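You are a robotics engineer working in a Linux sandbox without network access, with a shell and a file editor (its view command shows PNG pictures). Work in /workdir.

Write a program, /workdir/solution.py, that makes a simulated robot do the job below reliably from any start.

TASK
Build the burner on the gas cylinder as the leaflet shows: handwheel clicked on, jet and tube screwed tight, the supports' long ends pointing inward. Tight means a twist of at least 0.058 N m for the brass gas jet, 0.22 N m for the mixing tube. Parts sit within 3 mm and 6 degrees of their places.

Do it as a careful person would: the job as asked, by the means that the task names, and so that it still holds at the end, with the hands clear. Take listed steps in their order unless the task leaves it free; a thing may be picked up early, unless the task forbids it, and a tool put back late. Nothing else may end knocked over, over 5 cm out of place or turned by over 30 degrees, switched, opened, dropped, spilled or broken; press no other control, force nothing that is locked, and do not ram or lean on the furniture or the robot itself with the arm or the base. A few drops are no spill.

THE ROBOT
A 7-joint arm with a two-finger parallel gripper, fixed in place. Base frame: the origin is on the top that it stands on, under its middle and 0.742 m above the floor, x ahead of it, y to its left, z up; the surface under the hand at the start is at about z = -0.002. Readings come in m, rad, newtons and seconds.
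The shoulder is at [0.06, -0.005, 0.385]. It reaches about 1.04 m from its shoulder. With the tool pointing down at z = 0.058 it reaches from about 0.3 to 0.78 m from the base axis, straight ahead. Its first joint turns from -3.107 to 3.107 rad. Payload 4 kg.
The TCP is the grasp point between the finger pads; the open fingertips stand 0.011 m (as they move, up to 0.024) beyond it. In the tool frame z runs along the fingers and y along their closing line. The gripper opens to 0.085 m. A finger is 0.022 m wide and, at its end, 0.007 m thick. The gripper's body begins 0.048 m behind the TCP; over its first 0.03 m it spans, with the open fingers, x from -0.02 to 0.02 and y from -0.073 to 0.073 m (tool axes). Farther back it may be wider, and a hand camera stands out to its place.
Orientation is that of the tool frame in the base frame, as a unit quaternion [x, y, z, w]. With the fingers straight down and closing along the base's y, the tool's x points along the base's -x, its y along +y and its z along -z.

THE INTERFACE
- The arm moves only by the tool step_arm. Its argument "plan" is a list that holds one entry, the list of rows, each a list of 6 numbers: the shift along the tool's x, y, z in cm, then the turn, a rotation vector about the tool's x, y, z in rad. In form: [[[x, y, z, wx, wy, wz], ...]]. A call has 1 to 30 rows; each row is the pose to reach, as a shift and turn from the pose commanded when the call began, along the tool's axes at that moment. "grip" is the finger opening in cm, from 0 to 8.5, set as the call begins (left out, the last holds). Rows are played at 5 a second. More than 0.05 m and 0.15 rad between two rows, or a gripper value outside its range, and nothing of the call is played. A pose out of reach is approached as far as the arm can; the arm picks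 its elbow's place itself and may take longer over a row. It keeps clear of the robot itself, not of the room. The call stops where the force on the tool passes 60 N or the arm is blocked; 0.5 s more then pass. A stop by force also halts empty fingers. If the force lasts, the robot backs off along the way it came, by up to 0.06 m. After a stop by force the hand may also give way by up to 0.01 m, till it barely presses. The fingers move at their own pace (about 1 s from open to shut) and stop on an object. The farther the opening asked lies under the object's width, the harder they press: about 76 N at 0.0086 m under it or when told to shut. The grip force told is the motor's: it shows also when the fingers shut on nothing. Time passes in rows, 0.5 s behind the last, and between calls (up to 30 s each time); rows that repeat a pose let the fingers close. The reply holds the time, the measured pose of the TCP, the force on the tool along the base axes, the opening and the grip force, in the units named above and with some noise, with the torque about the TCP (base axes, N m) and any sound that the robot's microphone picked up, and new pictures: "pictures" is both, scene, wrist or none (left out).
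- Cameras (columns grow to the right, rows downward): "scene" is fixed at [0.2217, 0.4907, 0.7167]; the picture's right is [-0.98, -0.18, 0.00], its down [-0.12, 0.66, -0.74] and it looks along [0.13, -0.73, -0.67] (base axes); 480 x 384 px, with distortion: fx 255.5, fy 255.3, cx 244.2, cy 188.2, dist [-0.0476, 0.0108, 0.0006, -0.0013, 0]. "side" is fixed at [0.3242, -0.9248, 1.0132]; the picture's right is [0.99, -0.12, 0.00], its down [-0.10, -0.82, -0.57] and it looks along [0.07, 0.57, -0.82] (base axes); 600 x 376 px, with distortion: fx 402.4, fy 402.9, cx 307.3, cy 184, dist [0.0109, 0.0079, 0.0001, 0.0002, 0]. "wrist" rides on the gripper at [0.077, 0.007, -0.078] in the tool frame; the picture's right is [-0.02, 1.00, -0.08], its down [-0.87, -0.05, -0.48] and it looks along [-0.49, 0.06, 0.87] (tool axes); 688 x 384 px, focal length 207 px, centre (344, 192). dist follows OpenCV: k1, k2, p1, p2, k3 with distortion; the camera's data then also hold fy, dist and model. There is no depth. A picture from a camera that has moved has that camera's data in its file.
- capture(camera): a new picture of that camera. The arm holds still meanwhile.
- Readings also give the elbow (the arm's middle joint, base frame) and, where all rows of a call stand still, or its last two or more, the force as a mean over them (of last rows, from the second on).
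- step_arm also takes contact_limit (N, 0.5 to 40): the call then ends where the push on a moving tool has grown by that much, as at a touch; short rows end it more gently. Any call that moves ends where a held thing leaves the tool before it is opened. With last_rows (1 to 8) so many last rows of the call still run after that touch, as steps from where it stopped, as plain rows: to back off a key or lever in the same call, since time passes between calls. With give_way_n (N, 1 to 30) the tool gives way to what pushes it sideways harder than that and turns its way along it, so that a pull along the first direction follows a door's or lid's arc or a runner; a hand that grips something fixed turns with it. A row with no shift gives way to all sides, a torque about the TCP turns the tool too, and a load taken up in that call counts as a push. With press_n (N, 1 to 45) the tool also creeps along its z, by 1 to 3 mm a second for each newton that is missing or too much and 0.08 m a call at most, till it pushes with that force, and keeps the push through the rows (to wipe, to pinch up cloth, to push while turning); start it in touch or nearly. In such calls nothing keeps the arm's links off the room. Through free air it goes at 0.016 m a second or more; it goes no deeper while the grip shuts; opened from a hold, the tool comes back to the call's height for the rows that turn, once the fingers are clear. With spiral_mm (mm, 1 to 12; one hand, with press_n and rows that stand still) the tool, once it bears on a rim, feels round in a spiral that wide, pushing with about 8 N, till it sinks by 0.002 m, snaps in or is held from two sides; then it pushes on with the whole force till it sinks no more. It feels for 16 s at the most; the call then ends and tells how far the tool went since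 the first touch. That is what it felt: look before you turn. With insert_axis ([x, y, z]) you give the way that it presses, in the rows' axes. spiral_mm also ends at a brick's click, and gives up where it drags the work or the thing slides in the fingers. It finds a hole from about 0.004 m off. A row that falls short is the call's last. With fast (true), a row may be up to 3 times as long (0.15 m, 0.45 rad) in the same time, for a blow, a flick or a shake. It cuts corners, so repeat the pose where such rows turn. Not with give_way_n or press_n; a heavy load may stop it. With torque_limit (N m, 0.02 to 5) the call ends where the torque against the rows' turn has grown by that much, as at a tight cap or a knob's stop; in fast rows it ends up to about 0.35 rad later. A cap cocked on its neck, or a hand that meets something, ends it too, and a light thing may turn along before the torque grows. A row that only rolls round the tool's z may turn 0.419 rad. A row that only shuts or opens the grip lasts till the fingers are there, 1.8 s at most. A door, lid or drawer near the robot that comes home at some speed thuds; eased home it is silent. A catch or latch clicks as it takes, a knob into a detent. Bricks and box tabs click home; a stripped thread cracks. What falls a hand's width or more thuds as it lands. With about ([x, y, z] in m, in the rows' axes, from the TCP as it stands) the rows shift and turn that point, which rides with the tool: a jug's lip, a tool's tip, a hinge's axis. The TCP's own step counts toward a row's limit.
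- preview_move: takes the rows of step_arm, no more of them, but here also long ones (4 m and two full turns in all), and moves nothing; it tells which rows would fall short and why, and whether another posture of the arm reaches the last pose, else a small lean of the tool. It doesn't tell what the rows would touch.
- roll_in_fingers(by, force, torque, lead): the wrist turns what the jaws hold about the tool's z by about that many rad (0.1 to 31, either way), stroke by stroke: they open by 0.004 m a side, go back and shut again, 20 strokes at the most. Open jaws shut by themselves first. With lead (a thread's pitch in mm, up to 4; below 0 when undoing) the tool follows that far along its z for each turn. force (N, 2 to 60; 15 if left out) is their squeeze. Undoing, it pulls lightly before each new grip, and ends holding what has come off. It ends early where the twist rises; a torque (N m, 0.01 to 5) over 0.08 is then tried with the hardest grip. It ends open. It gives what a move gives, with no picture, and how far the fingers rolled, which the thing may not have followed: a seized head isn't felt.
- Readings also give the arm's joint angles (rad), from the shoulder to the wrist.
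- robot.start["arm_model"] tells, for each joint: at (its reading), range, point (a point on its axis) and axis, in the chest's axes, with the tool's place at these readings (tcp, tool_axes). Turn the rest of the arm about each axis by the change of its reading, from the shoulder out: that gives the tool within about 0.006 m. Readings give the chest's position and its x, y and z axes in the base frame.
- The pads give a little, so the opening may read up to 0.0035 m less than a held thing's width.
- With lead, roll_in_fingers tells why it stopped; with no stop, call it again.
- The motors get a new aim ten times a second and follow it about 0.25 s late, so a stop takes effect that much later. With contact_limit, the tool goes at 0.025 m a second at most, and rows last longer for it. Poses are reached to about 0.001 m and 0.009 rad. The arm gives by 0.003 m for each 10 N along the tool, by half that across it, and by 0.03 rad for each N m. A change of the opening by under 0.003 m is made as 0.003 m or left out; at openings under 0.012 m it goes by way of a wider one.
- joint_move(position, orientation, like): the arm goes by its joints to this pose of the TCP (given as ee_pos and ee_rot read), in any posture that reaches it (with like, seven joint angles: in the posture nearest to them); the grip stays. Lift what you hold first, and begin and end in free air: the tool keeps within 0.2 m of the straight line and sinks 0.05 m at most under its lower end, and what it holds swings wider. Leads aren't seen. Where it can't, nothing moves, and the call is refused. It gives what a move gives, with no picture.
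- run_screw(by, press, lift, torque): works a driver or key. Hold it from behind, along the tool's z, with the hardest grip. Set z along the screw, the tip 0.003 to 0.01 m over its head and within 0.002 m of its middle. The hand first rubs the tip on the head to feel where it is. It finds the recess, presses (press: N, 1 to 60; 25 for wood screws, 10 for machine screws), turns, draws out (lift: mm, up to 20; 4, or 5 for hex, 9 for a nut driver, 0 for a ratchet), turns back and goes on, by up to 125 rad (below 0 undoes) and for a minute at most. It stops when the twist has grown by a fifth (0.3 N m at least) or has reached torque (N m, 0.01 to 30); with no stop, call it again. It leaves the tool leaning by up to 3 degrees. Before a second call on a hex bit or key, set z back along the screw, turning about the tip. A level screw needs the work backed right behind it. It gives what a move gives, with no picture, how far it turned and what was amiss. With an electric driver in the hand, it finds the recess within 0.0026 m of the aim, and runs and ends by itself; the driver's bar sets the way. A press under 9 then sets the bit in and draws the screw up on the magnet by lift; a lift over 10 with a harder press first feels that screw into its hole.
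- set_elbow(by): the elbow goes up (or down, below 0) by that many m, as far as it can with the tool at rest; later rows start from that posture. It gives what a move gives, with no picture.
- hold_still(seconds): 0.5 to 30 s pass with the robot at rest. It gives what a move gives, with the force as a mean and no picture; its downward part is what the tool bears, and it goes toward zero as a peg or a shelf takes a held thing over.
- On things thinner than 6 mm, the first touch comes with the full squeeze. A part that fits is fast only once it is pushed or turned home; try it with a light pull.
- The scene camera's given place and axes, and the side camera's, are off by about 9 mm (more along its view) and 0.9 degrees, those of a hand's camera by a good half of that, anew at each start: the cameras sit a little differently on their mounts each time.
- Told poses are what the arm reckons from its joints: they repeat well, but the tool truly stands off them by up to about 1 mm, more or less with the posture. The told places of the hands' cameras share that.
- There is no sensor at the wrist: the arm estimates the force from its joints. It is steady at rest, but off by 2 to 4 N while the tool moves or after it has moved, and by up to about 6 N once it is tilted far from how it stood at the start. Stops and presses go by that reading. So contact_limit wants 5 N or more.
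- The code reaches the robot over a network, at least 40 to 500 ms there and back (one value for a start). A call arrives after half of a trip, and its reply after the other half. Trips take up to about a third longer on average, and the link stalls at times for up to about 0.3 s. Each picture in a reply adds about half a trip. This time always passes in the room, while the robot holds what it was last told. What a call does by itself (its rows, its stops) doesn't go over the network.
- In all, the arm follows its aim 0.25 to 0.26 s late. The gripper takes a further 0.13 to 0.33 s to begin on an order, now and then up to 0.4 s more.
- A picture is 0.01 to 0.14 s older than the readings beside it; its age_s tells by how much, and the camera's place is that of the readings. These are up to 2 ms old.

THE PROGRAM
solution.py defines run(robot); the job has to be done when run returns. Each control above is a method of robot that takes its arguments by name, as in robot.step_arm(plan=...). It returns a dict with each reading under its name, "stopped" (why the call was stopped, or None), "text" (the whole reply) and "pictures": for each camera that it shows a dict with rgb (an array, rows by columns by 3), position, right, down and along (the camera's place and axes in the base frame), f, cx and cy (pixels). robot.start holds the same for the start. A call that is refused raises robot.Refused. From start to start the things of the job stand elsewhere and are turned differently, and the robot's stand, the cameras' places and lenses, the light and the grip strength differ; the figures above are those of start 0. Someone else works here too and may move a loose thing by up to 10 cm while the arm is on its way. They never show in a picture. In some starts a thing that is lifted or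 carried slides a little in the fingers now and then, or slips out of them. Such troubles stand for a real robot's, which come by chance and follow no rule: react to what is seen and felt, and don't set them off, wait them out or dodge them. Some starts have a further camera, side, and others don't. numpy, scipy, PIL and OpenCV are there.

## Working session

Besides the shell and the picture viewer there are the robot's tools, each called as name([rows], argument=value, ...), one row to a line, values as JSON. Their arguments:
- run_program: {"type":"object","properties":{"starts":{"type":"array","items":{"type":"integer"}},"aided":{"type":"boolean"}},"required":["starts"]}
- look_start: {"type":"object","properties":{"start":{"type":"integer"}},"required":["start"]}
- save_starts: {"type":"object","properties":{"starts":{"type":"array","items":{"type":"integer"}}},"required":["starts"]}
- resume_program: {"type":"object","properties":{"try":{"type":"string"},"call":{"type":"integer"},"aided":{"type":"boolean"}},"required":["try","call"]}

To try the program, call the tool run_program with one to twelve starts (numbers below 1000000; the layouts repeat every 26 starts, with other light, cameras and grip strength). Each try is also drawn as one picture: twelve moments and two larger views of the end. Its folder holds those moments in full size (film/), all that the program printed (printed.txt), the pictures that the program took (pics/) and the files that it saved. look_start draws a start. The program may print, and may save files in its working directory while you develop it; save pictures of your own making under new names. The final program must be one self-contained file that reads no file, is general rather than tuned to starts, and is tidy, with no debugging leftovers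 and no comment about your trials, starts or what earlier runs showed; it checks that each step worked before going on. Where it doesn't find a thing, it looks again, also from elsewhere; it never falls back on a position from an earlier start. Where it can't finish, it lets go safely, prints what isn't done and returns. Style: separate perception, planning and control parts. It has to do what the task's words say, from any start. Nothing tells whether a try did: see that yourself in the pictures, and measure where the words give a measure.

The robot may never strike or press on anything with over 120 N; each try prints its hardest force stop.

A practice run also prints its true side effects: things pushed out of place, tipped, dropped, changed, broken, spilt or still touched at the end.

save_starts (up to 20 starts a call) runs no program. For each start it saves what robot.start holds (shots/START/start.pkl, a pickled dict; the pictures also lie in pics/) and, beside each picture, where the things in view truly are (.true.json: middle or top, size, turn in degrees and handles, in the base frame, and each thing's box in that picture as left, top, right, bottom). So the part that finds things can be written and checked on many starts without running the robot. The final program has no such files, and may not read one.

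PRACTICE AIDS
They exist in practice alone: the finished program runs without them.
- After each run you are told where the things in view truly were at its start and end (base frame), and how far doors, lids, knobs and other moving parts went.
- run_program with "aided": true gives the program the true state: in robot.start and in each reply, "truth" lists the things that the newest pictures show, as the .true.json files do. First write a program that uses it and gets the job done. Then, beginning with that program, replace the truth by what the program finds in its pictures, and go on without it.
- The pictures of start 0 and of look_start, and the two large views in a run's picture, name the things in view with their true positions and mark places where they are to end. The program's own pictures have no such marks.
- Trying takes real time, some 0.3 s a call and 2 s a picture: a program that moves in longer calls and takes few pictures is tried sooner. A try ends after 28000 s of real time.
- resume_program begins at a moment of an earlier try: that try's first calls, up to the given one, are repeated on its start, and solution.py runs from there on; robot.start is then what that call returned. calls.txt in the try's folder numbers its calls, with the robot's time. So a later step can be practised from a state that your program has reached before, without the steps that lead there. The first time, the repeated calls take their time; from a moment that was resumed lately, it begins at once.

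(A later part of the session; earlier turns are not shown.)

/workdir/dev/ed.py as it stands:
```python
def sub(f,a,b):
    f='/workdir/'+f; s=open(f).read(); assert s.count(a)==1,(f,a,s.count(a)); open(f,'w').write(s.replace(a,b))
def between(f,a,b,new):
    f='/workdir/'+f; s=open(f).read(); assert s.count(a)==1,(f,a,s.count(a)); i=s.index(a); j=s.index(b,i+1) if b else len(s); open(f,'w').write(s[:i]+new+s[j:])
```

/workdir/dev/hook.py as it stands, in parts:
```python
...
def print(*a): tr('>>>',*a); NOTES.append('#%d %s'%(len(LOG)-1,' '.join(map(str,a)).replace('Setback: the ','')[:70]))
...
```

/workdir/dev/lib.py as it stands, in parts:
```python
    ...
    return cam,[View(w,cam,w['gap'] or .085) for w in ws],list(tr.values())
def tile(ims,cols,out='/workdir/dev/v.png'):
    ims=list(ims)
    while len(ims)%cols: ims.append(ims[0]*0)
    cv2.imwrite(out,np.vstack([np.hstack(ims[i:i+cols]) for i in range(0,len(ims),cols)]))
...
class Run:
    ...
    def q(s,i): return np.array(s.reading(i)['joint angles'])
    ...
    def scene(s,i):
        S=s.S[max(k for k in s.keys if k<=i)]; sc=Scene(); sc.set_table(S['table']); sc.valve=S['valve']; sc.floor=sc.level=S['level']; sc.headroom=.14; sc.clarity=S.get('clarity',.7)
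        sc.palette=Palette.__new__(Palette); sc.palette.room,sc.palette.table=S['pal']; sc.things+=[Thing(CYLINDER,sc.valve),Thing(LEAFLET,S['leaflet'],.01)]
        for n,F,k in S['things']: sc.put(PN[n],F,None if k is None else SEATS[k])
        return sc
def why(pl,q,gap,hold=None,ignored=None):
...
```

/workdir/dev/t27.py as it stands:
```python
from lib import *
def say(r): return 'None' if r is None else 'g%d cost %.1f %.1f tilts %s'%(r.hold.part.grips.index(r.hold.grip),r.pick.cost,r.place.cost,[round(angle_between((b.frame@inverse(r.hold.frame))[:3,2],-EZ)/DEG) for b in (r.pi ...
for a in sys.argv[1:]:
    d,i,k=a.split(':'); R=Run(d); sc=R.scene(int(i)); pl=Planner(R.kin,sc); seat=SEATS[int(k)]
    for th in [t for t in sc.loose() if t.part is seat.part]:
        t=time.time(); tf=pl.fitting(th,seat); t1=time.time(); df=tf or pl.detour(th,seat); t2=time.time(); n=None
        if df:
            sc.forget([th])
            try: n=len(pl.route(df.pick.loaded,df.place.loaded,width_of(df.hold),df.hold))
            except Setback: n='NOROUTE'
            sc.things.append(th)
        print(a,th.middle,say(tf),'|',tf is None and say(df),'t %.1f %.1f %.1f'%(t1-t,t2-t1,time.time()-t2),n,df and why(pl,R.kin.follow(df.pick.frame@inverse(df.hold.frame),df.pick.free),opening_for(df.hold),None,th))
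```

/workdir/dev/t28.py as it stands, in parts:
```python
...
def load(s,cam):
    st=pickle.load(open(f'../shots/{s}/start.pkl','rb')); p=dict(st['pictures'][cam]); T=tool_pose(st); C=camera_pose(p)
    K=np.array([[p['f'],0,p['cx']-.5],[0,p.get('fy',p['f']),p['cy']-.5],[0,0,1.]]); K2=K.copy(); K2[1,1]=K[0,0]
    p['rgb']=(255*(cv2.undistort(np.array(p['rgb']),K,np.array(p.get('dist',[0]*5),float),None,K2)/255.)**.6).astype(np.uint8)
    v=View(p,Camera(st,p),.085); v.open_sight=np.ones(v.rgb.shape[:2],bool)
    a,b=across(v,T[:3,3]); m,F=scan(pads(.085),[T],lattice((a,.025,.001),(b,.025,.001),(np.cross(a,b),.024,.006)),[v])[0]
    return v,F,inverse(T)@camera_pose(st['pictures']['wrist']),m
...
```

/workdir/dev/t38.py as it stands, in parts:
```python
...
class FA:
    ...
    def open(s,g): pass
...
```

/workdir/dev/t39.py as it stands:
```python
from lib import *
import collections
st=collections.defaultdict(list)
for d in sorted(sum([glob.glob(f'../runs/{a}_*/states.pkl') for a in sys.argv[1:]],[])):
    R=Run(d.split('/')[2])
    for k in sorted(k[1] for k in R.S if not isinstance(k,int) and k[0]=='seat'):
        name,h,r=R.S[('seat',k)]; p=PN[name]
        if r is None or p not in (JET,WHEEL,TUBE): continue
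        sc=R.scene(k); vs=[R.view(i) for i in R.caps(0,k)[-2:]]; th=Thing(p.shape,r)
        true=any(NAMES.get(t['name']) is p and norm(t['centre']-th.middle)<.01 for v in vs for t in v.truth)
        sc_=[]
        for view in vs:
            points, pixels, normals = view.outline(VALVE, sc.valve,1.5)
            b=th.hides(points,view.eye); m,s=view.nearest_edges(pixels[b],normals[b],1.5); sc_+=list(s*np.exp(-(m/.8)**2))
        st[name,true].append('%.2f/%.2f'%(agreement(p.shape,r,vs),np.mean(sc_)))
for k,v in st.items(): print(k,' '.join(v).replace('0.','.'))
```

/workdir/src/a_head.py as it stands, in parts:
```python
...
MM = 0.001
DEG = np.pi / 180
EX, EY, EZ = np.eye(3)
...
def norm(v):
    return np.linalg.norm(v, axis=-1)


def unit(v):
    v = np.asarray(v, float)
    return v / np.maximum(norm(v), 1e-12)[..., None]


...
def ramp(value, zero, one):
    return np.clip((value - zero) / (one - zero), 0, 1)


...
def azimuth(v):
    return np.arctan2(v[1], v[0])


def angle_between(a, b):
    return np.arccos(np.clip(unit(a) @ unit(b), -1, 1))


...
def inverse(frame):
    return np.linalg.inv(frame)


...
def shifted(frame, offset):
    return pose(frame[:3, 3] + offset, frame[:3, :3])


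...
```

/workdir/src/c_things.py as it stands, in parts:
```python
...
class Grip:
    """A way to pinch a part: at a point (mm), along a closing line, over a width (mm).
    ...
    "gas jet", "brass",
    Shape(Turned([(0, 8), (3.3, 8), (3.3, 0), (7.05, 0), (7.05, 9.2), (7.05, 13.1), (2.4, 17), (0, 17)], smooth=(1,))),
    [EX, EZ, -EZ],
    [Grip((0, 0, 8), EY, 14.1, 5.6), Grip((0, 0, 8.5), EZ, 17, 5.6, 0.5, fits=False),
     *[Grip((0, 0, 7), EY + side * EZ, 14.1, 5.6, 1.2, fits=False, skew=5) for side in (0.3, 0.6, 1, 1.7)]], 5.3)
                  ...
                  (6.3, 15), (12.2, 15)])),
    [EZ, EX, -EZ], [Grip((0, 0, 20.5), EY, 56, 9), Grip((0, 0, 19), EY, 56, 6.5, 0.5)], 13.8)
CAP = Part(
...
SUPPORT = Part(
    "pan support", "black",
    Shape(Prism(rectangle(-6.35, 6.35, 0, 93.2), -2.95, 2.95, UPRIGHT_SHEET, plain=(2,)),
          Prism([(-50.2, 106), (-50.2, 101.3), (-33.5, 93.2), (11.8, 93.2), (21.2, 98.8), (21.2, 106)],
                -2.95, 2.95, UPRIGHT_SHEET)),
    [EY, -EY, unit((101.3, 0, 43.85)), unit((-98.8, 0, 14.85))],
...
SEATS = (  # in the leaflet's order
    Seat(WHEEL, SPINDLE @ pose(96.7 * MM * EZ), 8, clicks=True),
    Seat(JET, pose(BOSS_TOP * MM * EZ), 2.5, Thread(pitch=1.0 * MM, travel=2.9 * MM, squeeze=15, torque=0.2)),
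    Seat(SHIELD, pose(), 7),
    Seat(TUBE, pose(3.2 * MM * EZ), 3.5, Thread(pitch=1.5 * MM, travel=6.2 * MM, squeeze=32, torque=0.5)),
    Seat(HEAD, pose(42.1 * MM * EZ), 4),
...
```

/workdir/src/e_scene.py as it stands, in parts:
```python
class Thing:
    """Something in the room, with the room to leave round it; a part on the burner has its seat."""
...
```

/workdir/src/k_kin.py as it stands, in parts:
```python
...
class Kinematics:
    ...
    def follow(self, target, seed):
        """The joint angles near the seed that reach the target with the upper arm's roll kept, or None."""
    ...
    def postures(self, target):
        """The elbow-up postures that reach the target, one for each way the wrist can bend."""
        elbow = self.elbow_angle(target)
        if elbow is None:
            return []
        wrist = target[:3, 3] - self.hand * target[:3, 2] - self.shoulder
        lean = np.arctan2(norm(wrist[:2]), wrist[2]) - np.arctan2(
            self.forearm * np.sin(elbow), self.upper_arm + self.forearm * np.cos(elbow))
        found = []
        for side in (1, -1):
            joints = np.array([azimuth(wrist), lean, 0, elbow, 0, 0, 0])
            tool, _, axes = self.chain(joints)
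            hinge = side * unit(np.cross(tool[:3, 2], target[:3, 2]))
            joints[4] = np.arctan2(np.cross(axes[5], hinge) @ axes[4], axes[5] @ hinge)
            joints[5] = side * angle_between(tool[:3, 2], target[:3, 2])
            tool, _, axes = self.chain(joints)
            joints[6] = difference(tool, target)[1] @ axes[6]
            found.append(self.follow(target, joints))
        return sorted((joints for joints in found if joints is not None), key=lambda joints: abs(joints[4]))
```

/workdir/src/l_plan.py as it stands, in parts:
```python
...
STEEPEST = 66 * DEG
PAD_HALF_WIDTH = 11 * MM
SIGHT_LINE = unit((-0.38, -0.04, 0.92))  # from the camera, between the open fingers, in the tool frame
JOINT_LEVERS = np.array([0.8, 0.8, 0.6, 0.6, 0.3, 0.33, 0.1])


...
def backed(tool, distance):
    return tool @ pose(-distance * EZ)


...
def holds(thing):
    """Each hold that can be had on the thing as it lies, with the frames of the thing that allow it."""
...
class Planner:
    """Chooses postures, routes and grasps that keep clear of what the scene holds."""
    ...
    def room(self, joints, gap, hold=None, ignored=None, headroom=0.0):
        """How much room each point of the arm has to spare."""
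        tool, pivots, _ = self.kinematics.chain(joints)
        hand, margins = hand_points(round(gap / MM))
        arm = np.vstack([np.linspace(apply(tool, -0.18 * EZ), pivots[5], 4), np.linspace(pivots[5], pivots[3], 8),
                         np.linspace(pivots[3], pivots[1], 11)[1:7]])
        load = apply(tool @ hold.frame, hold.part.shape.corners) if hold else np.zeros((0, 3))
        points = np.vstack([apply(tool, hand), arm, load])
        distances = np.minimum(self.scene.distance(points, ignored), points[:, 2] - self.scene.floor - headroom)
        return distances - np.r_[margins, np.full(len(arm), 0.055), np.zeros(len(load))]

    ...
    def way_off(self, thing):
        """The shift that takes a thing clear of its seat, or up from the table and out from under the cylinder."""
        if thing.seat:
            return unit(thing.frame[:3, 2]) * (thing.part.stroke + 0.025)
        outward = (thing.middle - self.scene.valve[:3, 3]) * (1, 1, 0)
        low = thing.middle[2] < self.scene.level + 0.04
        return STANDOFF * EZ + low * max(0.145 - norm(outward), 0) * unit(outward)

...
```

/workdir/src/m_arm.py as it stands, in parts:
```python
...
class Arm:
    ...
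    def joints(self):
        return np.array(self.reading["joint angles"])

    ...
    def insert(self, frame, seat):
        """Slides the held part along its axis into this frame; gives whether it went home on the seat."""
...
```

```bash
cd /workdir/dev; cat > /tmp/e.py <<'E'
import sys; sys.path.insert(0,'/workdir/dev')
from ed import *
sub('src/c_things.py','''smooth=(1,))),
    [EX, EZ, -EZ],
''','''smooth=(1,))),
    [EX, EZ, -EZ, unit((0.695, 0, -0.719))],
''')
sub('src/c_things.py','''    [EZ, EX, -EZ], [Grip((0, 0, 20.5), EY, 56, 9),''','''    [EZ, EX, -EZ, unit((13.6, 0, 11))], [Grip((0, 0, 20.5), EY, 56, 9),''')
sub('src/l_plan.py','''        return distances - np.r_[margins, np.full(len(arm), 0.055), np.zeros(len(load))]''',
'''        girths = np.where(norm(arm - pivots[3]) < MM, ELBOW_RADIUS, ARM_RADIUS)
        return distances - np.r_[margins, girths, np.zeros(len(load))]''')
sub('src/l_plan.py','''PAD_HALF_WIDTH = 11 * MM
''','''PAD_HALF_WIDTH = 11 * MM
ARM_RADIUS = 0.055
ELBOW_RADIUS = 0.068
''')
E
python /tmp/e.py; grep -n "take_stock\|=====" ../runs/025_start81/trace.txt ../runs/025_start97/trace.txt ../runs/023_start66/trace.txt | cut -c1-260 | sed 's/  */ /g' | awk 'NR<30'
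```

```text
../runs/025_start81/trace.txt:1:#33 t86 c33 take_stock shi[0.37 0.49] blo[0.02 0.35] sup[0.01 0.35] sup[-0. 0.29] sup[0.02 0.41] boa[0.42 0.23] han[0.47 0.22] cap[0.64 0.52] hea[0.56 0.32] tub[0.63 0.38] jet[0.59 0.2 ]
../runs/025_start81/trace.txt:13:#64 t174 c47 do_step ===== handwheel
../runs/025_start81/trace.txt:27:#119 t381 c61 do_step ===== gas jet
../runs/025_start81/trace.txt:34:#144 t427 c66 do_step ===== wind shield
../runs/025_start81/trace.txt:47:#186 t668 c74 do_step ===== mixing tube
../runs/025_start81/trace.txt:54:#213 t714 c79 do_step ===== burner head
../runs/025_start81/trace.txt:61:#241 t770 c83 do_step ===== burner cap
../runs/025_start81/trace.txt:69:#269 t838 c93 do_step ===== pan support
../runs/025_start81/trace.txt:96:#340 t999 c113 do_step ===== pan support
../runs/025_start81/trace.txt:105:#371 t1064 c118 do_step ===== pan support
../runs/025_start97/trace.txt:1:#34 t89 c36 take_stock shi[0.17 0.73] blo[-0. 0.32] sup[-0.03 0.37] sup[0.01 0.26] sup[-0.01 0.31] boa[0.41 0.55] han[0.43 0.6 ] cap[0.42 0.77] hea[0.38 0.39] tub[0.32 0.58] jet[0.29 0.46]
../runs/025_start97/trace.txt:12:#63 t164 c42 do_step ===== handwheel
../runs/025_start97/trace.txt:93:#304 t799 c214 take_stock shi[0.17 0.73] blo[-0. 0.32] sup[-0.03 0.37] sup[-0.01 0.32] sup[0.01 0.26] boa[0.41 0.55] cap[0.42 0.77] hea[0.38 0.39] tub[0.32 0.58]
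../runs/025_start97/trace.txt:94:#328 t888 c341 take_stock shi[0.17 0.73] blo[-0. 0.32] sup[-0.01 0.31] sup[-0.03 0.37] sup[0. 0.26] boa[0.41 0.55] cap[0.42 0.77] hea[0.38 0.4 ] tub[0.32 0.58] jet[0.35 0.51]
../runs/025_start97/trace.txt:99:#374 t1095 c454 take_stock shi[0.17 0.73] blo[-0. 0.32] sup[-0.03 0.37] sup[0. 0.26] sup[-0.01 0.32] boa[0.41 0.55] cap[0.42 0.77] hea[0.38 0.39] tub[0.32 0.58] jet[0.35 0.51]
../runs/025_start97/trace.txt:101:#400 t1249 c652 take_stock shi[0.17 0.73] blo[-0. 0.32] sup[-0.03 0.37] sup[-0.01 0.31] sup[0.01 0.26] boa[0.41 0.55] cap[0.42 0.77] hea[0.38 0.39] tub[0.32 0.58] jet[0.36 0.51]
../runs/023_start66/trace.txt:1:#32 t81 c30 take_stock shi[0.41 0.43] blo[0.06 0.31] sup[0.07 0.37] sup[0.05 0.31] sup[0.04 0.25] boa[0.4 0.04] han[0.44 0.01] cap[0.48 0.18] hea[0.64 0.36] tub[0.54 0.01] jet[0.3 0.35]
../runs/023_start66/trace.txt:12:#62 t171 c42 do_step ===== handwheel
../runs/023_start66/trace.txt:25:#130 t435 c77 do_step ===== gas jet
../runs/023_start66/trace.txt:33:#161 t488 c81 do_step ===== wind shield
../runs/023_start66/trace.txt:42:#202 t692 c90 do_step ===== mixing tube
../runs/023_start66/trace.txt:48:#231 t747 c111 take_stock blo[0.06 0.31] sup[0.07 0.37] sup[0.06 0.31] sup[0.04 0.25] boa[0.4 0.04] cap[0.48 0.18] hea[0.18 0.28]
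../runs/023_start66/trace.txt:63:#304 t951 c155 do_step ===== burner head
../runs/023_start66/trace.txt:70:#332 t1006 c162 do_step ===== burner cap
../runs/023_start66/trace.txt:85:#378 t1139 c187 do_step ===== pan support
```

```bash
cd /workdir/dev; (python t27.py 025_81:241:6 025_81:241:7 025_81:241:8 023_66:332:6 023_66:332:7 > /tmp/a.txt &  python t27.py 025_97:63:6 025_97:63:7 025_97:63:8 023_66:332:8 > /tmp/b.txt; wait); cat /tmp/a.txt /tmp/b.txt | sed 's/  */ /g'
```

```text
025_81:241:6 [0.006 0.351 0.06 ] g0 cost 0.7 0.3 tilts [15, 18] | False t 0.4 0.0 0.8 2 18.1 hand[ 14. 43. -18.] pan support
025_81:241:6 [-0.005 0.293 0.06 ] g0 cost 1.6 0.6 tilts [24, 27] | False t 0.4 0.0 0.9 4 17.0 hand[-14. 43. -18.] pan support
025_81:241:6 [0.017 0.41 0.06 ] g0 cost 0.1 0.1 tilts [3, 0] | False t 0.1 0.0 0.4 3 21.2 load stand
025_81:241:7 [0.006 0.351 0.06 ] g0 cost 0.7 0.2 tilts [15, 18] | False t 0.3 0.0 0.6 1 18.1 hand[ 14. 43. -18.] pan support
025_81:241:7 [-0.005 0.293 0.06 ] g0 cost 1.6 1.0 tilts [24, 27] | False t 0.4 0.0 0.4 2 17.0 hand[-14. 43. -18.] pan support
025_81:241:7 [0.017 0.41 0.06 ] g0 cost 0.1 0.1 tilts [3, 0] | False t 0.1 0.0 0.3 3 21.2 load stand
025_81:241:8 [0.006 0.351 0.06 ] g0 cost 0.7 1.0 tilts [15, 18] | False t 0.4 0.0 0.4 NOROUTE 18.1 hand[ 14. 43. -18.] pan support
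025_81:241:8 [-0.005 0.293 0.06 ] g3 cost 3.3 3.8 tilts [18, 18] | False t 0.8 0.0 0.5 NOROUTE 12.1 load stand
025_81:241:8 [0.017 0.41 0.06 ] g0 cost 0.1 0.1 tilts [3, 0] | False t 0.1 0.0 0.9 3 21.2 load stand
023_66:332:6 [0.04 0.252 0.062] g0 cost 2.2 1.0 tilts [33, 36] | False t 0.3 0.0 1.0 3 5.7 hand[ -8. -25. 11.] stand
023_66:332:6 [-0.067 0.292 0.024] None | None t 0.3 0.3 0.0 None None
023_66:332:6 [-0.039 0.295 0.008] None | g0 cost 1.5 0.4 tilts [23, 23] t 0.4 0.6 0.7 2 3.9 hand[ 32. 38. -78.] pan support
023_66:332:7 [0.04 0.252 0.062] g0 cost 2.2 1.4 tilts [33, 36] | False t 0.4 0.0 0.4 2 5.7 hand[ -8. -25. 11.] stand
023_66:332:7 [-0.067 0.292 0.024] None | None t 0.3 0.3 0.0 None None
023_66:332:7 [-0.039 0.295 0.008] None | g0 cost 1.5 0.4 tilts [23, 23] t 0.4 0.7 0.7 2 3.9 hand[ 32. 38. -78.] pan support
025_97:63:6 [-0.026 0.369 0.056] g0 cost 0.2 0.2 tilts [6, 9] | False t 0.1 0.0 0.4 3 20.7 hand[-14. -43. -18.] pan support
025_97:63:6 [0.005 0.261 0.056] g0 cost 1.1 0.3 tilts [15, 18] | False t 0.3 0.0 0.4 3 18.8 hand[ 14. -43. -18.] pan support
025_97:63:6 [-0.01 0.315 0.056] g0 cost 0.5 0.3 tilts [15, 18] | False t 0.3 0.0 0.8 3 19.1 hand[ 14. -43. -18.] pan support
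025_97:63:7 [-0.026 0.369 0.056] g0 cost 0.2 0.2 tilts [6, 9] | False t 0.1 0.0 0.4 2 20.7 hand[-14. -43. -18.] pan support
025_97:63:7 [0.005 0.261 0.056] g0 cost 1.1 0.4 tilts [15, 18] | False t 0.3 0.0 0.7 3 18.8 hand[ 14. -43. -18.] pan support
025_97:63:7 [-0.01 0.315 0.056] g0 cost 0.5 0.4 tilts [15, 18] | False t 0.3 0.0 1.0 4 19.1 hand[ 14. -43. -18.] pan support
025_97:63:8 [-0.026 0.369 0.056] None | None t 0.8 5.9 0.0 None None
025_97:63:8 [0.005 0.261 0.056] None | None t 0.8 13.3 0.0 None None
025_97:63:8 [-0.01 0.315 0.056] None | None t 1.0 9.3 0.0 None None
023_66:332:8 [0.04 0.252 0.062] g3 cost 3.5 4.3 tilts [27, 27] | False t 0.8 0.0 0.5 3 22.8 hand[-11. 50. 10.] stand
023_66:332:8 [-0.067 0.292 0.024] None | None t 0.3 0.3 0.0 None None
023_66:332:8 [-0.039 0.295 0.008] None | g0 cost 1.5 0.4 tilts [23, 23] t 0.4 1.3 0.7 2 3.9 hand[ 32. 38. -78.] pan support
```

```bash
cd /workdir/dev; cat > t40.py <<'E'
from lib import *
import collections
for a in sys.argv[1:]:
    d,i,k=a.split(':'); R=Run(d); sc=R.scene(int(i)); pl=Planner(R.kin,sc); seat=SEATS[int(k)]
    F=sc.valve@seat.start; print(a,'valve',sc.valve[:3,3],'seat',F[:3,3],'x',unit(F[:3,0]))
    th=Thing(SUPPORT.shape,F,part=SUPPORT,seat=seat)
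    for hold,frames in holds(th):
        if hold.part.grips.index(hold.grip) not in (0,1): continue
        tool=F@inverse(hold.frame); tilt=angle_between(tool[:3,2],-EZ)/DEG
        out=[]
        for t in (tool,shifted(tool,pl.way_off(th)),backed(tool,.05)):
            ps=R.kin.postures(t)
            out.append('noIK' if not ps else why(pl,ps[0],.02)+str(np.round(ps[0][[0,1,3]],2)))
        if any(o!='noIK' for o in out) and tilt<50: print(hold.part.grips.index(hold.grip),round(tilt),tool[:2,2],out)
E
python t40.py 025_97:63:8 | sed 's/  */ /g' | cut -c1-200
```

```text
025_97:63:8 valve [0.153 0.501 0.17 ] seat [0.117 0.427 0.156] x [-0.442 -0.897 0. ]
0 0 [0. 0.] ['-2.4 arm11 stand[1.43 0.45 1.78]', '-12.3 arm11 stand[1.43 0.38 1.7 ]', '-12.4 arm11 stand[1.43 0.38 1.7 ]']
0 9 [0.069 0.14 ] ['-19.1 arm11 stand[1.48 0.36 1.94]', '-20.7 arm11 stand[1.48 0.29 1.86]', '-20.6 arm11 stand[1.48 0.27 1.88]']
0 18 [0.137 0.277] ['-26.3 arm11 stand[1.53 0.3 2.09]', '-16.3 arm11 stand[1.53 0.21 2.01]', '-12.2 arm11 stand[1.55 0.18 2.05]']
0 27 [0.201 0.407] ['-29.5 arm11 stand[1.59 0.26 2.24]', '-7.3 arm11 stand[1.59 0.15 2.16]', '0.4 arm11 stand[1.63 0.12 2.22]']
0 36 [0.26 0.527] ['-36.6 arm11 stand[1.67 0.27 2.39]', '-4.0 arm11 stand[1.67 0.13 2.31]', '2.9 arm11 stand[1.74 0.1 2.39]']
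0 45 [0.313 0.634] ['noIK', '-17.2 arm11 stand[1.76 0.16 2.45]', 'noIK']
0 45 [-0.313 -0.634] ['48.1 load stand[1.32 1.03 0.93]', 'noIK', 'noIK']
0 36 [-0.26 -0.527] ['46.2 load stand[1.34 0.9 1.1 ]', '46.0 load stand[1.34 0.85 1.04]', '46.6 load stand[1.33 0.94 0.89]']
0 27 [-0.201 -0.407] ['46.2 load stand[1.35 0.78 1.28]', '46.7 load stand[1.35 0.72 1.21]', '46.1 load stand[1.34 0.78 1.11]']
0 18 [-0.137 -0.277] ['47.8 load stand[1.37 0.66 1.45]', '43.1 arm11 stand[1.37 0.6 1.38]', '48.2 load stand[1.37 0.64 1.32]']
0 9 [-0.069 -0.14 ] ['23.9 arm11 stand[1.4 0.55 1.62]', '9.5 arm11 stand[1.4 0.49 1.54]', '13.8 arm11 stand[1.4 0.5 1.51]']
0 45 [0.313 0.634] ['noIK', '-17.1 arm11 stand[1.76 0.16 2.45]', 'noIK']
0 36 [0.26 0.527] ['-36.6 arm11 stand[1.67 0.27 2.39]', '-4.0 arm11 stand[1.67 0.13 2.31]', '3.0 arm11 stand[1.74 0.1 2.39]']
0 27 [0.201 0.407] ['-29.5 arm11 stand[1.59 0.26 2.24]', '-7.3 arm11 stand[1.59 0.15 2.16]', '0.5 arm11 stand[1.63 0.12 2.22]']
0 18 [0.137 0.277] ['-26.3 arm11 stand[1.53 0.3 2.09]', '-16.3 arm11 stand[1.53 0.21 2.01]', '-12.2 arm11 stand[1.55 0.18 2.05]']
0 9 [0.069 0.14 ] ['-19.1 arm11 stand[1.48 0.36 1.94]', '-20.6 arm11 stand[1.48 0.29 1.86]', '-20.6 arm11 stand[1.48 0.27 1.88]']
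0 0 [0. 0.] ['-2.4 arm11 stand[1.43 0.45 1.78]', '-12.3 arm11 stand[1.43 0.38 1.7 ]', '-12.3 arm11 stand[1.43 0.38 1.7 ]']
0 9 [-0.069 -0.14 ] ['24.0 arm11 stand[1.4 0.55 1.62]', '9.6 arm11 stand[1.4 0.49 1.54]', '13.8 arm11 stand[1.4 0.5 1.51]']
0 18 [-0.137 -0.277] ['47.8 load stand[1.37 0.66 1.45]', '43.2 arm11 stand[1.37 0.6 1.38]', '48.2 load stand[1.37 0.64 1.32]']
0 27 [-0.201 -0.407] ['46.2 load stand[1.35 0.78 1.28]', '46.7 load stand[1.35 0.72 1.21]', '46.1 load stand[1.34 0.78 1.11]']
0 36 [-0.26 -0.527] ['46.2 load stand[1.34 0.9 1.1 ]', '46.0 load stand[1.34 0.85 1.04]', '46.6 load stand[1.33 0.94 0.89]']
0 45 [-0.313 -0.634] ['48.1 load stand[1.32 1.03 0.93]', 'noIK', 'noIK']
1 45 [-0.634 0.313] ['29.4 hand[ 11. -10. 24.] cyl[0.89 0.65 1.94]', '50.5 load stand[0.89 0.55 1.91]', '49.3 load stand[0.81 0.59 1.89]']
1 36 [-0.527 0.26 ] ['29.4 hand[ 11. -10. 24.] cyl[0.98 0.57 1.94]', '53.0 load stand[0.98 0.47 1.89]', '52.1 load stand[0.91 0.5 1.89]']
1 27 [-0.407 0.201] ['29.4 hand[ 11. -10. 24.] cyl[1.09 0.51 1.93]', '42.3 arm11 stand[1.09 0.42 1.87]', '52.5 arm11 stand[1.03 0.43 1.87]']
1 18 [-0.277 0.137] ['29.5 hand[ 11. -10. 24.] cyl[1.2 0.48 1.91]', '20.9 arm11 stand[1.2 0.4 1.84]', '26.3 arm11 stand[1.16 0.4 1.85]']
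1 9 [-0.14 0.069] ['18.1 arm11 stand[1.32 0.48 1.87]', '4.2 arm11 stand[1.32 0.4 1.8 ]', '6.3 arm11 stand[1.3 0.39 1.8 ]']
1 0 [-0. 0.] ['6.8 arm11 stand[1.43 0.5 1.82]', '-7.6 arm11 stand[1.43 0.42 1.75]', '-7.7 arm11 stand[1.43 0.42 1.75]']
1 9 [ 0.14 -0.069] ['3.7 arm11 stand[1.54 0.53 1.76]', '-12.3 arm11 stand[1.54 0.46 1.69]', '-12.4 arm11 stand[1.56 0.47 1.68]']
1 18 [ 0.277 -0.137] ['11.4 arm11 stand[1.64 0.59 1.69]', '-6.3 arm11 stand[1.64 0.52 1.63]', '-3.2 arm11 stand[1.66 0.54 1.6 ]']
1 27 [ 0.407 -0.201] ['13.9 load stand[1.72 0.67 1.62]', '9.0 arm11 stand[1.72 0.59 1.56]', '7.5 load stand[1.76 0.63 1.51]']
1 36 [ 0.527 -0.26 ] ['1.6 load stand[1.79 0.75 1.54]', '1.1 load stand[1.79 0.68 1.49]', '-7.2 load stand[1.83 0.73 1.42]']
1 45 [ 0.634 -0.313] ['-9.2 load stand[1.84 0.85 1.46]', '-8.6 load stand[1.84 0.77 1.42]', '-17.8 load stand[1.89 0.84 1.33]']
1 0 [0. 0.] ['6.8 arm11 stand[1.43 0.49 1.82]', '-7.6 arm11 stand[1.43 0.42 1.75]', '-7.7 arm11 stand[1.43 0.42 1.75]']
1 9 [-0.14 0.069] ['18.1 arm11 stand[1.32 0.48 1.87]', '4.2 arm11 stand[1.32 0.4 1.8 ]', '6.3 arm11 stand[1.3 0.39 1.8 ]']
1 18 [-0.277 0.137] ['29.5 hand[-11. 10. 24.] cyl[1.2 0.48 1.91]', '20.9 arm11 stand[1.2 0.4 1.84]', '26.3 arm11 stand[1.16 0.4 1.85]']
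1 27 [-0.407 0.201] ['29.4 hand[-11. 10. 24.] cyl[1.09 0.51 1.93]', '42.3 arm11 stand[1.09 0.42 1.87]', '52.5 arm11 stand[1.03 0.43 1.87]']
1 36 [-0.527 0.26 ] ['29.4 hand[-11. 10. 24.] cyl[0.98 0.57 1.94]', '53.0 load stand[0.98 0.47 1.89]', '52.1 load stand[0.91 0.5 1.89]']
1 45 [-0.634 0.313] ['29.4 hand[-11. 10. 24.] cyl[0.89 0.65 1.94]', '50.5 load stand[0.89 0.55 1.91]', '49.3 load stand[0.81 0.59 1.89]']
1 45 [ 0.634 -0.313] ['-9.2 load stand[1.84 0.85 1.46]', '-8.6 load stand[1.84 0.77 1.42]', '-17.8 load stand[1.89 0.84 1.33]']
1 36 [ 0.527 -0.26 ] ['1.6 load stand[1.79 0.75 1.54]', '1.1 load stand[1.79 0.68 1.49]', '-7.2 load stand[1.83 0.73 1.42]']
1 27 [ 0.407 -0.201] ['13.9 load stand[1.72 0.67 1.62]', '9.0 arm11 stand[1.72 0.59 1.56]', '7.5 load stand[1.76 0.63 1.51]']
1 18 [ 0.277 -0.137] ['11.3 arm11 stand[1.64 0.59 1.69]', '-6.3 arm11 stand[1.64 0.52 1.63]', '-3.2 arm11 stand[1.66 0.54 1.6 ]']
1 9 [ 0.14 -0.069] ['3.6 arm11 stand[1.54 0.53 1.76]', '-12.3 arm11 stand[1.54 0.46 1.69]', '-12.4 arm11 stand[1.56 0.47 1.68]']
```

```bash
cd /workdir; ls runs/025_start97 runs/025_start97/film | head -30; python - <<'E'
import cv2,glob,numpy as np
a=cv2.imread('start0/pics/000_side.png'); fs=sorted(glob.glob('runs/025_start97/film/*')); b=cv2.imread(fs[0]); print(a.shape,b.shape)
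b=cv2.resize(b,(int(b.shape[1]*376/b.shape[0]),376))
cv2.imwrite('dev/v.png',np.hstack([a,b]))
E
```

```text
runs/025_start97:
calls.txt
film
film.png
log.pkl
pics
printed.txt
solution.py
states.pkl
trace.txt

runs/025_start97/film:
00_0s.png
01_36s.png
02_89s.png
03_130s.png
04_205s.png
05_266s.png
06_372s.png
07_473s.png
08_664s.png
09_873s.png
10_1198s.png
11_1305s.png
(376, 600, 3) (400, 640, 3)
```

View /workdir/dev/v.png

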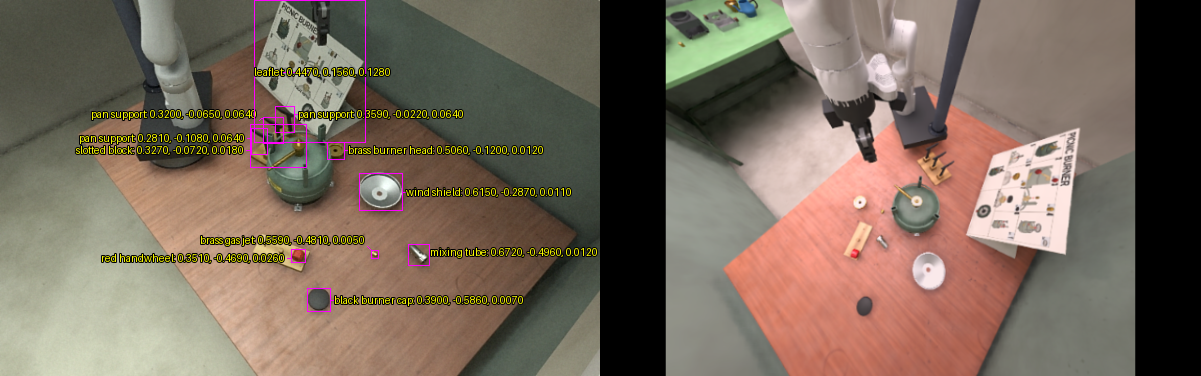

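```bash
cd /workdir; python - <<'E'
import cv2,glob,numpy as np,json,pickle
out=[]
for f in sorted(glob.glob('shots/*/start.pkl')):
    s=pickle.load(open(f,'rb'))
    for n,p in s['pictures'].items():
        if n=='wrist': continue
        A=np.array([p['right'],p['down'],p['along']]); H,W=p['rgb'].shape[:2]
        best=0
        for z in np.arange(.3,1.3,.05):
            l=A@(np.array([-.056,.17,z])-p['position'])
            if l[2]>0:
                u=l[:2]/l[2]*p['f']+[p['cx'],p['cy']]
                if 0<u[0]<W and 0<u[1]<H: best=z
        out.append((best,f,n))
out.sort(reverse=True); print(out[:6])
ims=[]
for b,f,n in out[:3]:
    p=pickle.load(open(f,'rb'))['pictures'][n]; im=p['rgb'][:,:,::-1].copy(); A=np.array([p['right'],p['down'],p['along']])
    for z in np.arange(.1,1.3,.1):
        l=A@(np.array([-.056,.17,z])-p['position']); u=l[:2]/l[2]*p['f']+[p['cx'],p['cy']]; cv2.circle(im,tuple(u.astype(int).tolist()),2,(0,255,255),-1)
    ims.append(cv2.resize(im,(int(im.shape[1]*400/im.shape[0]),400)))
cv2.imwrite('dev/v.png',np.hstack(ims))
E
```

```text
[(np.float64(0.7999999999999998), 'shots/25/start.pkl', 'side'), (np.float64(0.7999999999999998), 'shots/11/start.pkl', 'scene'), (np.float64(0.7499999999999999), 'shots/17/start.pkl', 'scene'), (np.float64(0.7499999999999999), 'shots/12/start.pkl', 'scene'), (np.float64(0.7), 'shots/21/start.pkl', 'side'), (np.float64(0.7), 'shots/12/start.pkl', 'side')]
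```

View /workdir/dev/v.png

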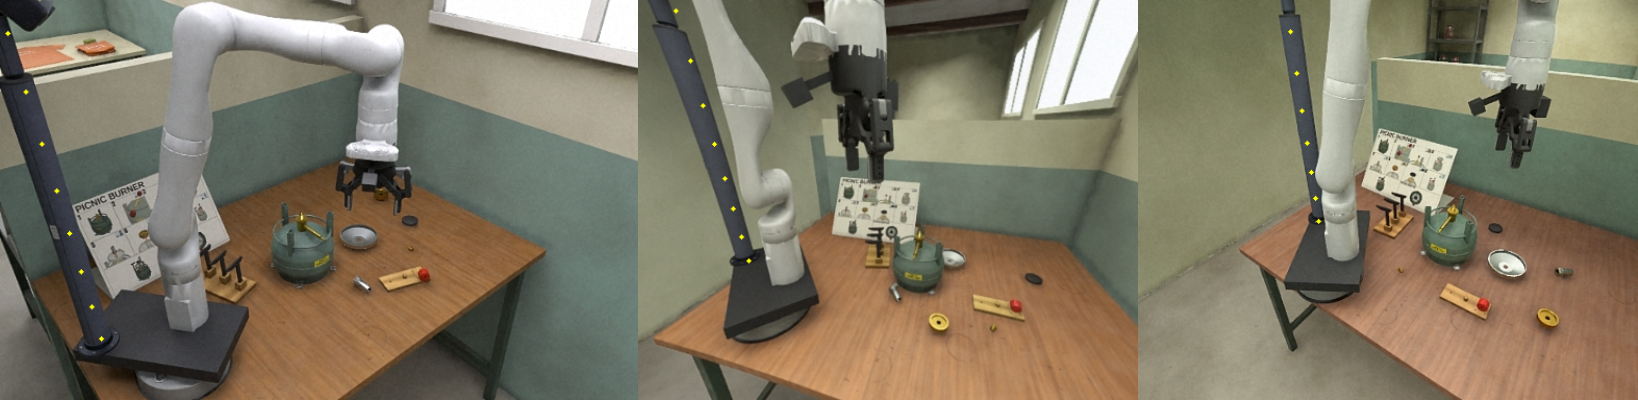

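```bash
cd /workdir/dev; cat > /tmp/t.py <<'E'
from lib import *
for d in ['025_81','025_97','025_88','023_66']:
    R=Run(d); ch=[]
    for i,(n,k,o) in enumerate(R.L):
        if n in('step_arm','roll_in_fingers') and isinstance(o,dict): ch.append((round(abs(R.q(i)[2]-R.q(i-1)[2]),2),i,n[:4],R.q(i-1)[:3].round(2).tolist(),R.q(i)[2].round(2).item()))
    print(d,sorted(ch)[-4:], np.median([c[0] for c in ch]))
    e=[(round(abs(R.q(i)[2]-k['like'][2]),2).item(),i,round(k['like'][2],2)) for i,(n,k,o) in enumerate(R.L) if n=='joint_move' and isinstance(o,dict)]
    print('  jm',sorted(e)[-4:],[x for x in e if abs(x[2])>.15][:6])
E
cp /tmp/t.py t41.py; python t41.py | sed 's/np.float64//g'
```

```text
025_81 [((0.38), 180, 'roll', [1.24, 0.35, 0.26], -0.13), ((0.41), 179, 'roll', [0.92, 0.35, -0.15], 0.26), ((0.44), 5, 'step', [1.38, 0.52, 0.99], 1.43), ((0.91), 3, 'step', [0.89, 0.42, 0.07], 0.99)] 0.0
  jm [(0.06, 370, 0.0), (0.06, 376, 0.0), (0.09, 32, 0.0), (0.09, 356, -0.01)] [(0.03, 9, 0.89)]
025_97 [((0.03), 211, 'step', [1.17, 0.49, -0.01], -0.04), ((0.04), 134, 'step', [0.54, 1.16, 0.02], 0.06), ((0.04), 146, 'step', [0.69, 0.97, -0.05], -0.01), ((0.68), 3, 'step', [1.04, 0.32, -0.08], 0.6)] 0.0
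  jm [(0.09, 266, 0.0), (0.13, 270, 0.0), (0.14, 268, 0.0), (0.14, 269, 0.0)] []
025_88 [((0.61), 193, 'roll', [-0.27, 0.82, 1.24], 0.63), ((1.24), 120, 'roll', [-1.01, 0.53, -0.0], 1.24), ((1.24), 192, 'roll', [-1.0, 0.51, 0.0], 1.24), ((1.27), 3, 'step', [-0.37, 0.46, 0.45], -0.81)] 0.0
  jm [(0.29, 337, 0.12), (0.34, 17, -0.02), (0.57, 338, 0.0), (0.68, 18, 0.0)] [(0.03, 9, -0.79), (0.0, 124, 0.79), (0.01, 340, -0.57), (0.1, 341, -0.29), (0.01, 424, 0.45)]
023_66 [((1.08), 3, 'step', [-0.38, 0.22, -0.89], 0.19), ((1.1), 5, 'step', [0.48, 0.13, 0.19], 1.29), ((1.43), 122, 'roll', [0.74, 0.34, -0.04], 1.39), ((1.45), 195, 'roll', [0.78, 0.32, 0.01], 1.46)] 0.0
  jm [(0.06, 355, 0.0), (0.06, 419, 0.0), (0.09, 374, 0.0), (0.13, 14, 0.0)] [(0.03, 9, 0.89), (0.02, 480, -0.46), (0.03, 481, -0.89)]
```

```bash
cd /workdir/dev; cat > /tmp/e.py <<'E'
import sys; sys.path.insert(0,'/workdir/dev')
from ed import *
sub('src/k_kin.py','''        found = []
        for side in (1, -1):''','''        roll = -0.7 * ramp(azimuth(wrist), 0.8, 1.3)  # leans the elbow away from the pole on the robot's left
        found = []
        for side in (1, -1):''')
sub('src/k_kin.py','''            found.append(self.follow(target, joints))''','''            joints[2] = roll
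            found.append(self.follow(target, joints))''')
E
python /tmp/e.py;  (python t27.py 025_81:241:6 025_81:241:7 025_81:241:8 023_66:332:6 023_66:332:7 > /tmp/a.txt &  python t27.py 025_97:63:6 025_97:63:7 025_97:63:8 023_66:332:8 > /tmp/b.txt; wait); cat /tmp/a.txt /tmp/b.txt | sed 's/  */ /g'
```

```text
025_81:241:6 [0.006 0.351 0.06 ] g0 cost 0.3 0.1 tilts [3, 0] | False t 0.1 0.0 0.9 3 21.2 hand[ 14. -43. -18.] pan support
025_81:241:6 [-0.005 0.293 0.06 ] g0 cost 0.7 0.1 tilts [3, 0] | False t 0.2 0.0 0.8 2 21.3 hand[ 14. 43. -18.] pan support
025_81:241:6 [0.017 0.41 0.06 ] g0 cost 0.3 0.1 tilts [3, 0] | False t 0.1 0.0 0.7 3 21.4 hand[-14. -43. -18.] pan support
025_81:241:7 [0.006 0.351 0.06 ] g0 cost 0.4 0.2 tilts [6, 9] | False t 0.2 0.0 0.3 2 19.5 hand[ 14. 43. -18.] pan support
025_81:241:7 [-0.005 0.293 0.06 ] g0 cost 0.6 0.3 tilts [21, 18] | False t 0.4 0.0 0.4 2 18.8 hand[ 14. 43. -18.] pan support
025_81:241:7 [0.017 0.41 0.06 ] g0 cost 0.4 0.1 tilts [3, 0] | False t 0.1 0.0 0.3 2 21.4 hand[ 14. 43. -18.] pan support
025_81:241:8 [0.006 0.351 0.06 ] g0 cost 0.3 0.1 tilts [3, 0] | False t 0.1 0.0 0.4 3 21.2 hand[ 14. -43. -18.] pan support
025_81:241:8 [-0.005 0.293 0.06 ] g0 cost 0.6 0.1 tilts [12, 9] | False t 0.2 0.0 0.4 2 20.5 hand[ 14. 43. -18.] pan support
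025_81:241:8 [0.017 0.41 0.06 ] g0 cost 0.3 0.1 tilts [3, 0] | False t 0.1 0.0 0.6 3 21.4 hand[-14. -43. -18.] pan support
023_66:332:6 [0.04 0.252 0.062] g0 cost 1.2 0.1 tilts [3, 0] | False t 0.3 0.0 0.5 3 4.7 hand[ -8. -25. 21.] stand
023_66:332:6 [-0.067 0.292 0.024] None | None t 0.2 0.3 0.0 None None
023_66:332:6 [-0.039 0.295 0.008] g0 cost 0.6 2.1 tilts [13, 54] | False t 0.1 0.0 1.0 3 10.0 hand[ 0. -61. -54.] stand
023_66:332:7 [0.04 0.252 0.062] g0 cost 1.1 0.2 tilts [12, 9] | False t 0.3 0.0 0.3 2 4.4 hand[ -8. -25. 21.] stand
023_66:332:7 [-0.067 0.292 0.024] None | None t 0.2 0.3 0.0 None None
023_66:332:7 [-0.039 0.295 0.008] None | g0 cost 0.9 0.0 tilts [4, 4] t 0.4 0.7 1.3 3 9.6 hand[-14. 61. -54.] stand
025_97:63:6 [-0.026 0.369 0.056] g0 cost 0.3 0.2 tilts [3, 0] | False t 0.1 0.0 0.4 3 22.3 hand[ 14. -43. -18.] pan support
025_97:63:6 [0.005 0.261 0.056] g0 cost 1.1 0.2 tilts [3, 0] | False t 0.3 0.0 0.3 3 20.0 hand[-8. 25. 11.] stand
025_97:63:6 [-0.01 0.315 0.056] g0 cost 0.5 0.2 tilts [6, 9] | False t 0.3 0.0 0.5 2 20.5 hand[-14. -43. -18.] pan support
025_97:63:7 [-0.026 0.369 0.056] g0 cost 0.3 0.2 tilts [3, 0] | False t 0.1 0.0 0.4 2 22.3 hand[-14. 43. -18.] pan support
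025_97:63:7 [0.005 0.261 0.056] g0 cost 1.1 0.2 tilts [3, 0] | False t 0.3 0.0 0.4 3 20.0 hand[-8. 25. 11.] stand
025_97:63:7 [-0.01 0.315 0.056] g0 cost 0.5 0.2 tilts [6, 9] | False t 0.3 0.0 0.5 2 20.5 hand[ 14. 43. -18.] pan support
025_97:63:8 [-0.026 0.369 0.056] g0 cost 0.3 0.1 tilts [3, 0] | False t 0.1 0.0 0.3 2 22.3 hand[ 14. -43. -18.] pan support
025_97:63:8 [0.005 0.261 0.056] g0 cost 1.1 0.2 tilts [3, 0] | False t 0.3 0.0 0.4 2 20.0 hand[-8. 25. 11.] stand
025_97:63:8 [-0.01 0.315 0.056] g0 cost 0.5 0.2 tilts [6, 9] | False t 0.3 0.0 0.4 3 20.5 hand[-14. -43. -18.] pan support
023_66:332:8 [0.04 0.252 0.062] g0 cost 1.1 0.1 tilts [12, 9] | False t 0.3 0.0 0.7 4 4.4 hand[ -8. -25. 21.] stand
023_66:332:8 [-0.067 0.292 0.024] None | None t 0.2 0.3 0.0 None None
023_66:332:8 [-0.039 0.295 0.008] None | g0 cost 0.8 0.1 tilts [4, 4] t 0.4 1.3 1.1 3 9.6 hand[ 14. -61. -54.] stand
```

```bash
cd /workdir/dev; sed -i 's/ELBOW_RADIUS = 0.068/ELBOW_RADIUS = 0.072/' ../src/l_plan.py; sed -i "s/p not in (JET,WHEEL,TUBE)/p not in (JET,)/; s/st\[name,true\].append(.*/st[name,true].append('%.2f\/%.2f\/%.2f'%(agreement(p.shape,r,vs),np.mean(sc_),sc.clarity))/" t39.py; python t39.py 023 025
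```

```text
('gas jet', True) .63/.32/.70 .52/.27/.70 .63/.43/.70 .63/.31/.70 .65/.36/.70 .67/.32/.70 .60/.24/.70 .60/.27/.70 .70/.34/.70 .54/.39/.59 .45/.36/.55 .71/.32/.72 .61/.26/.67 .63/.32/.68 .63/.31/.71 .63/.34/.68 .59/.30/.68 .51/.27/.54 .68/.36/.74 .65/.33/.67
('gas jet', False) .42/.68/.71 .61/.72/.71 .51/.72/.71 .42/.80/.71 .61/.67/.71
```

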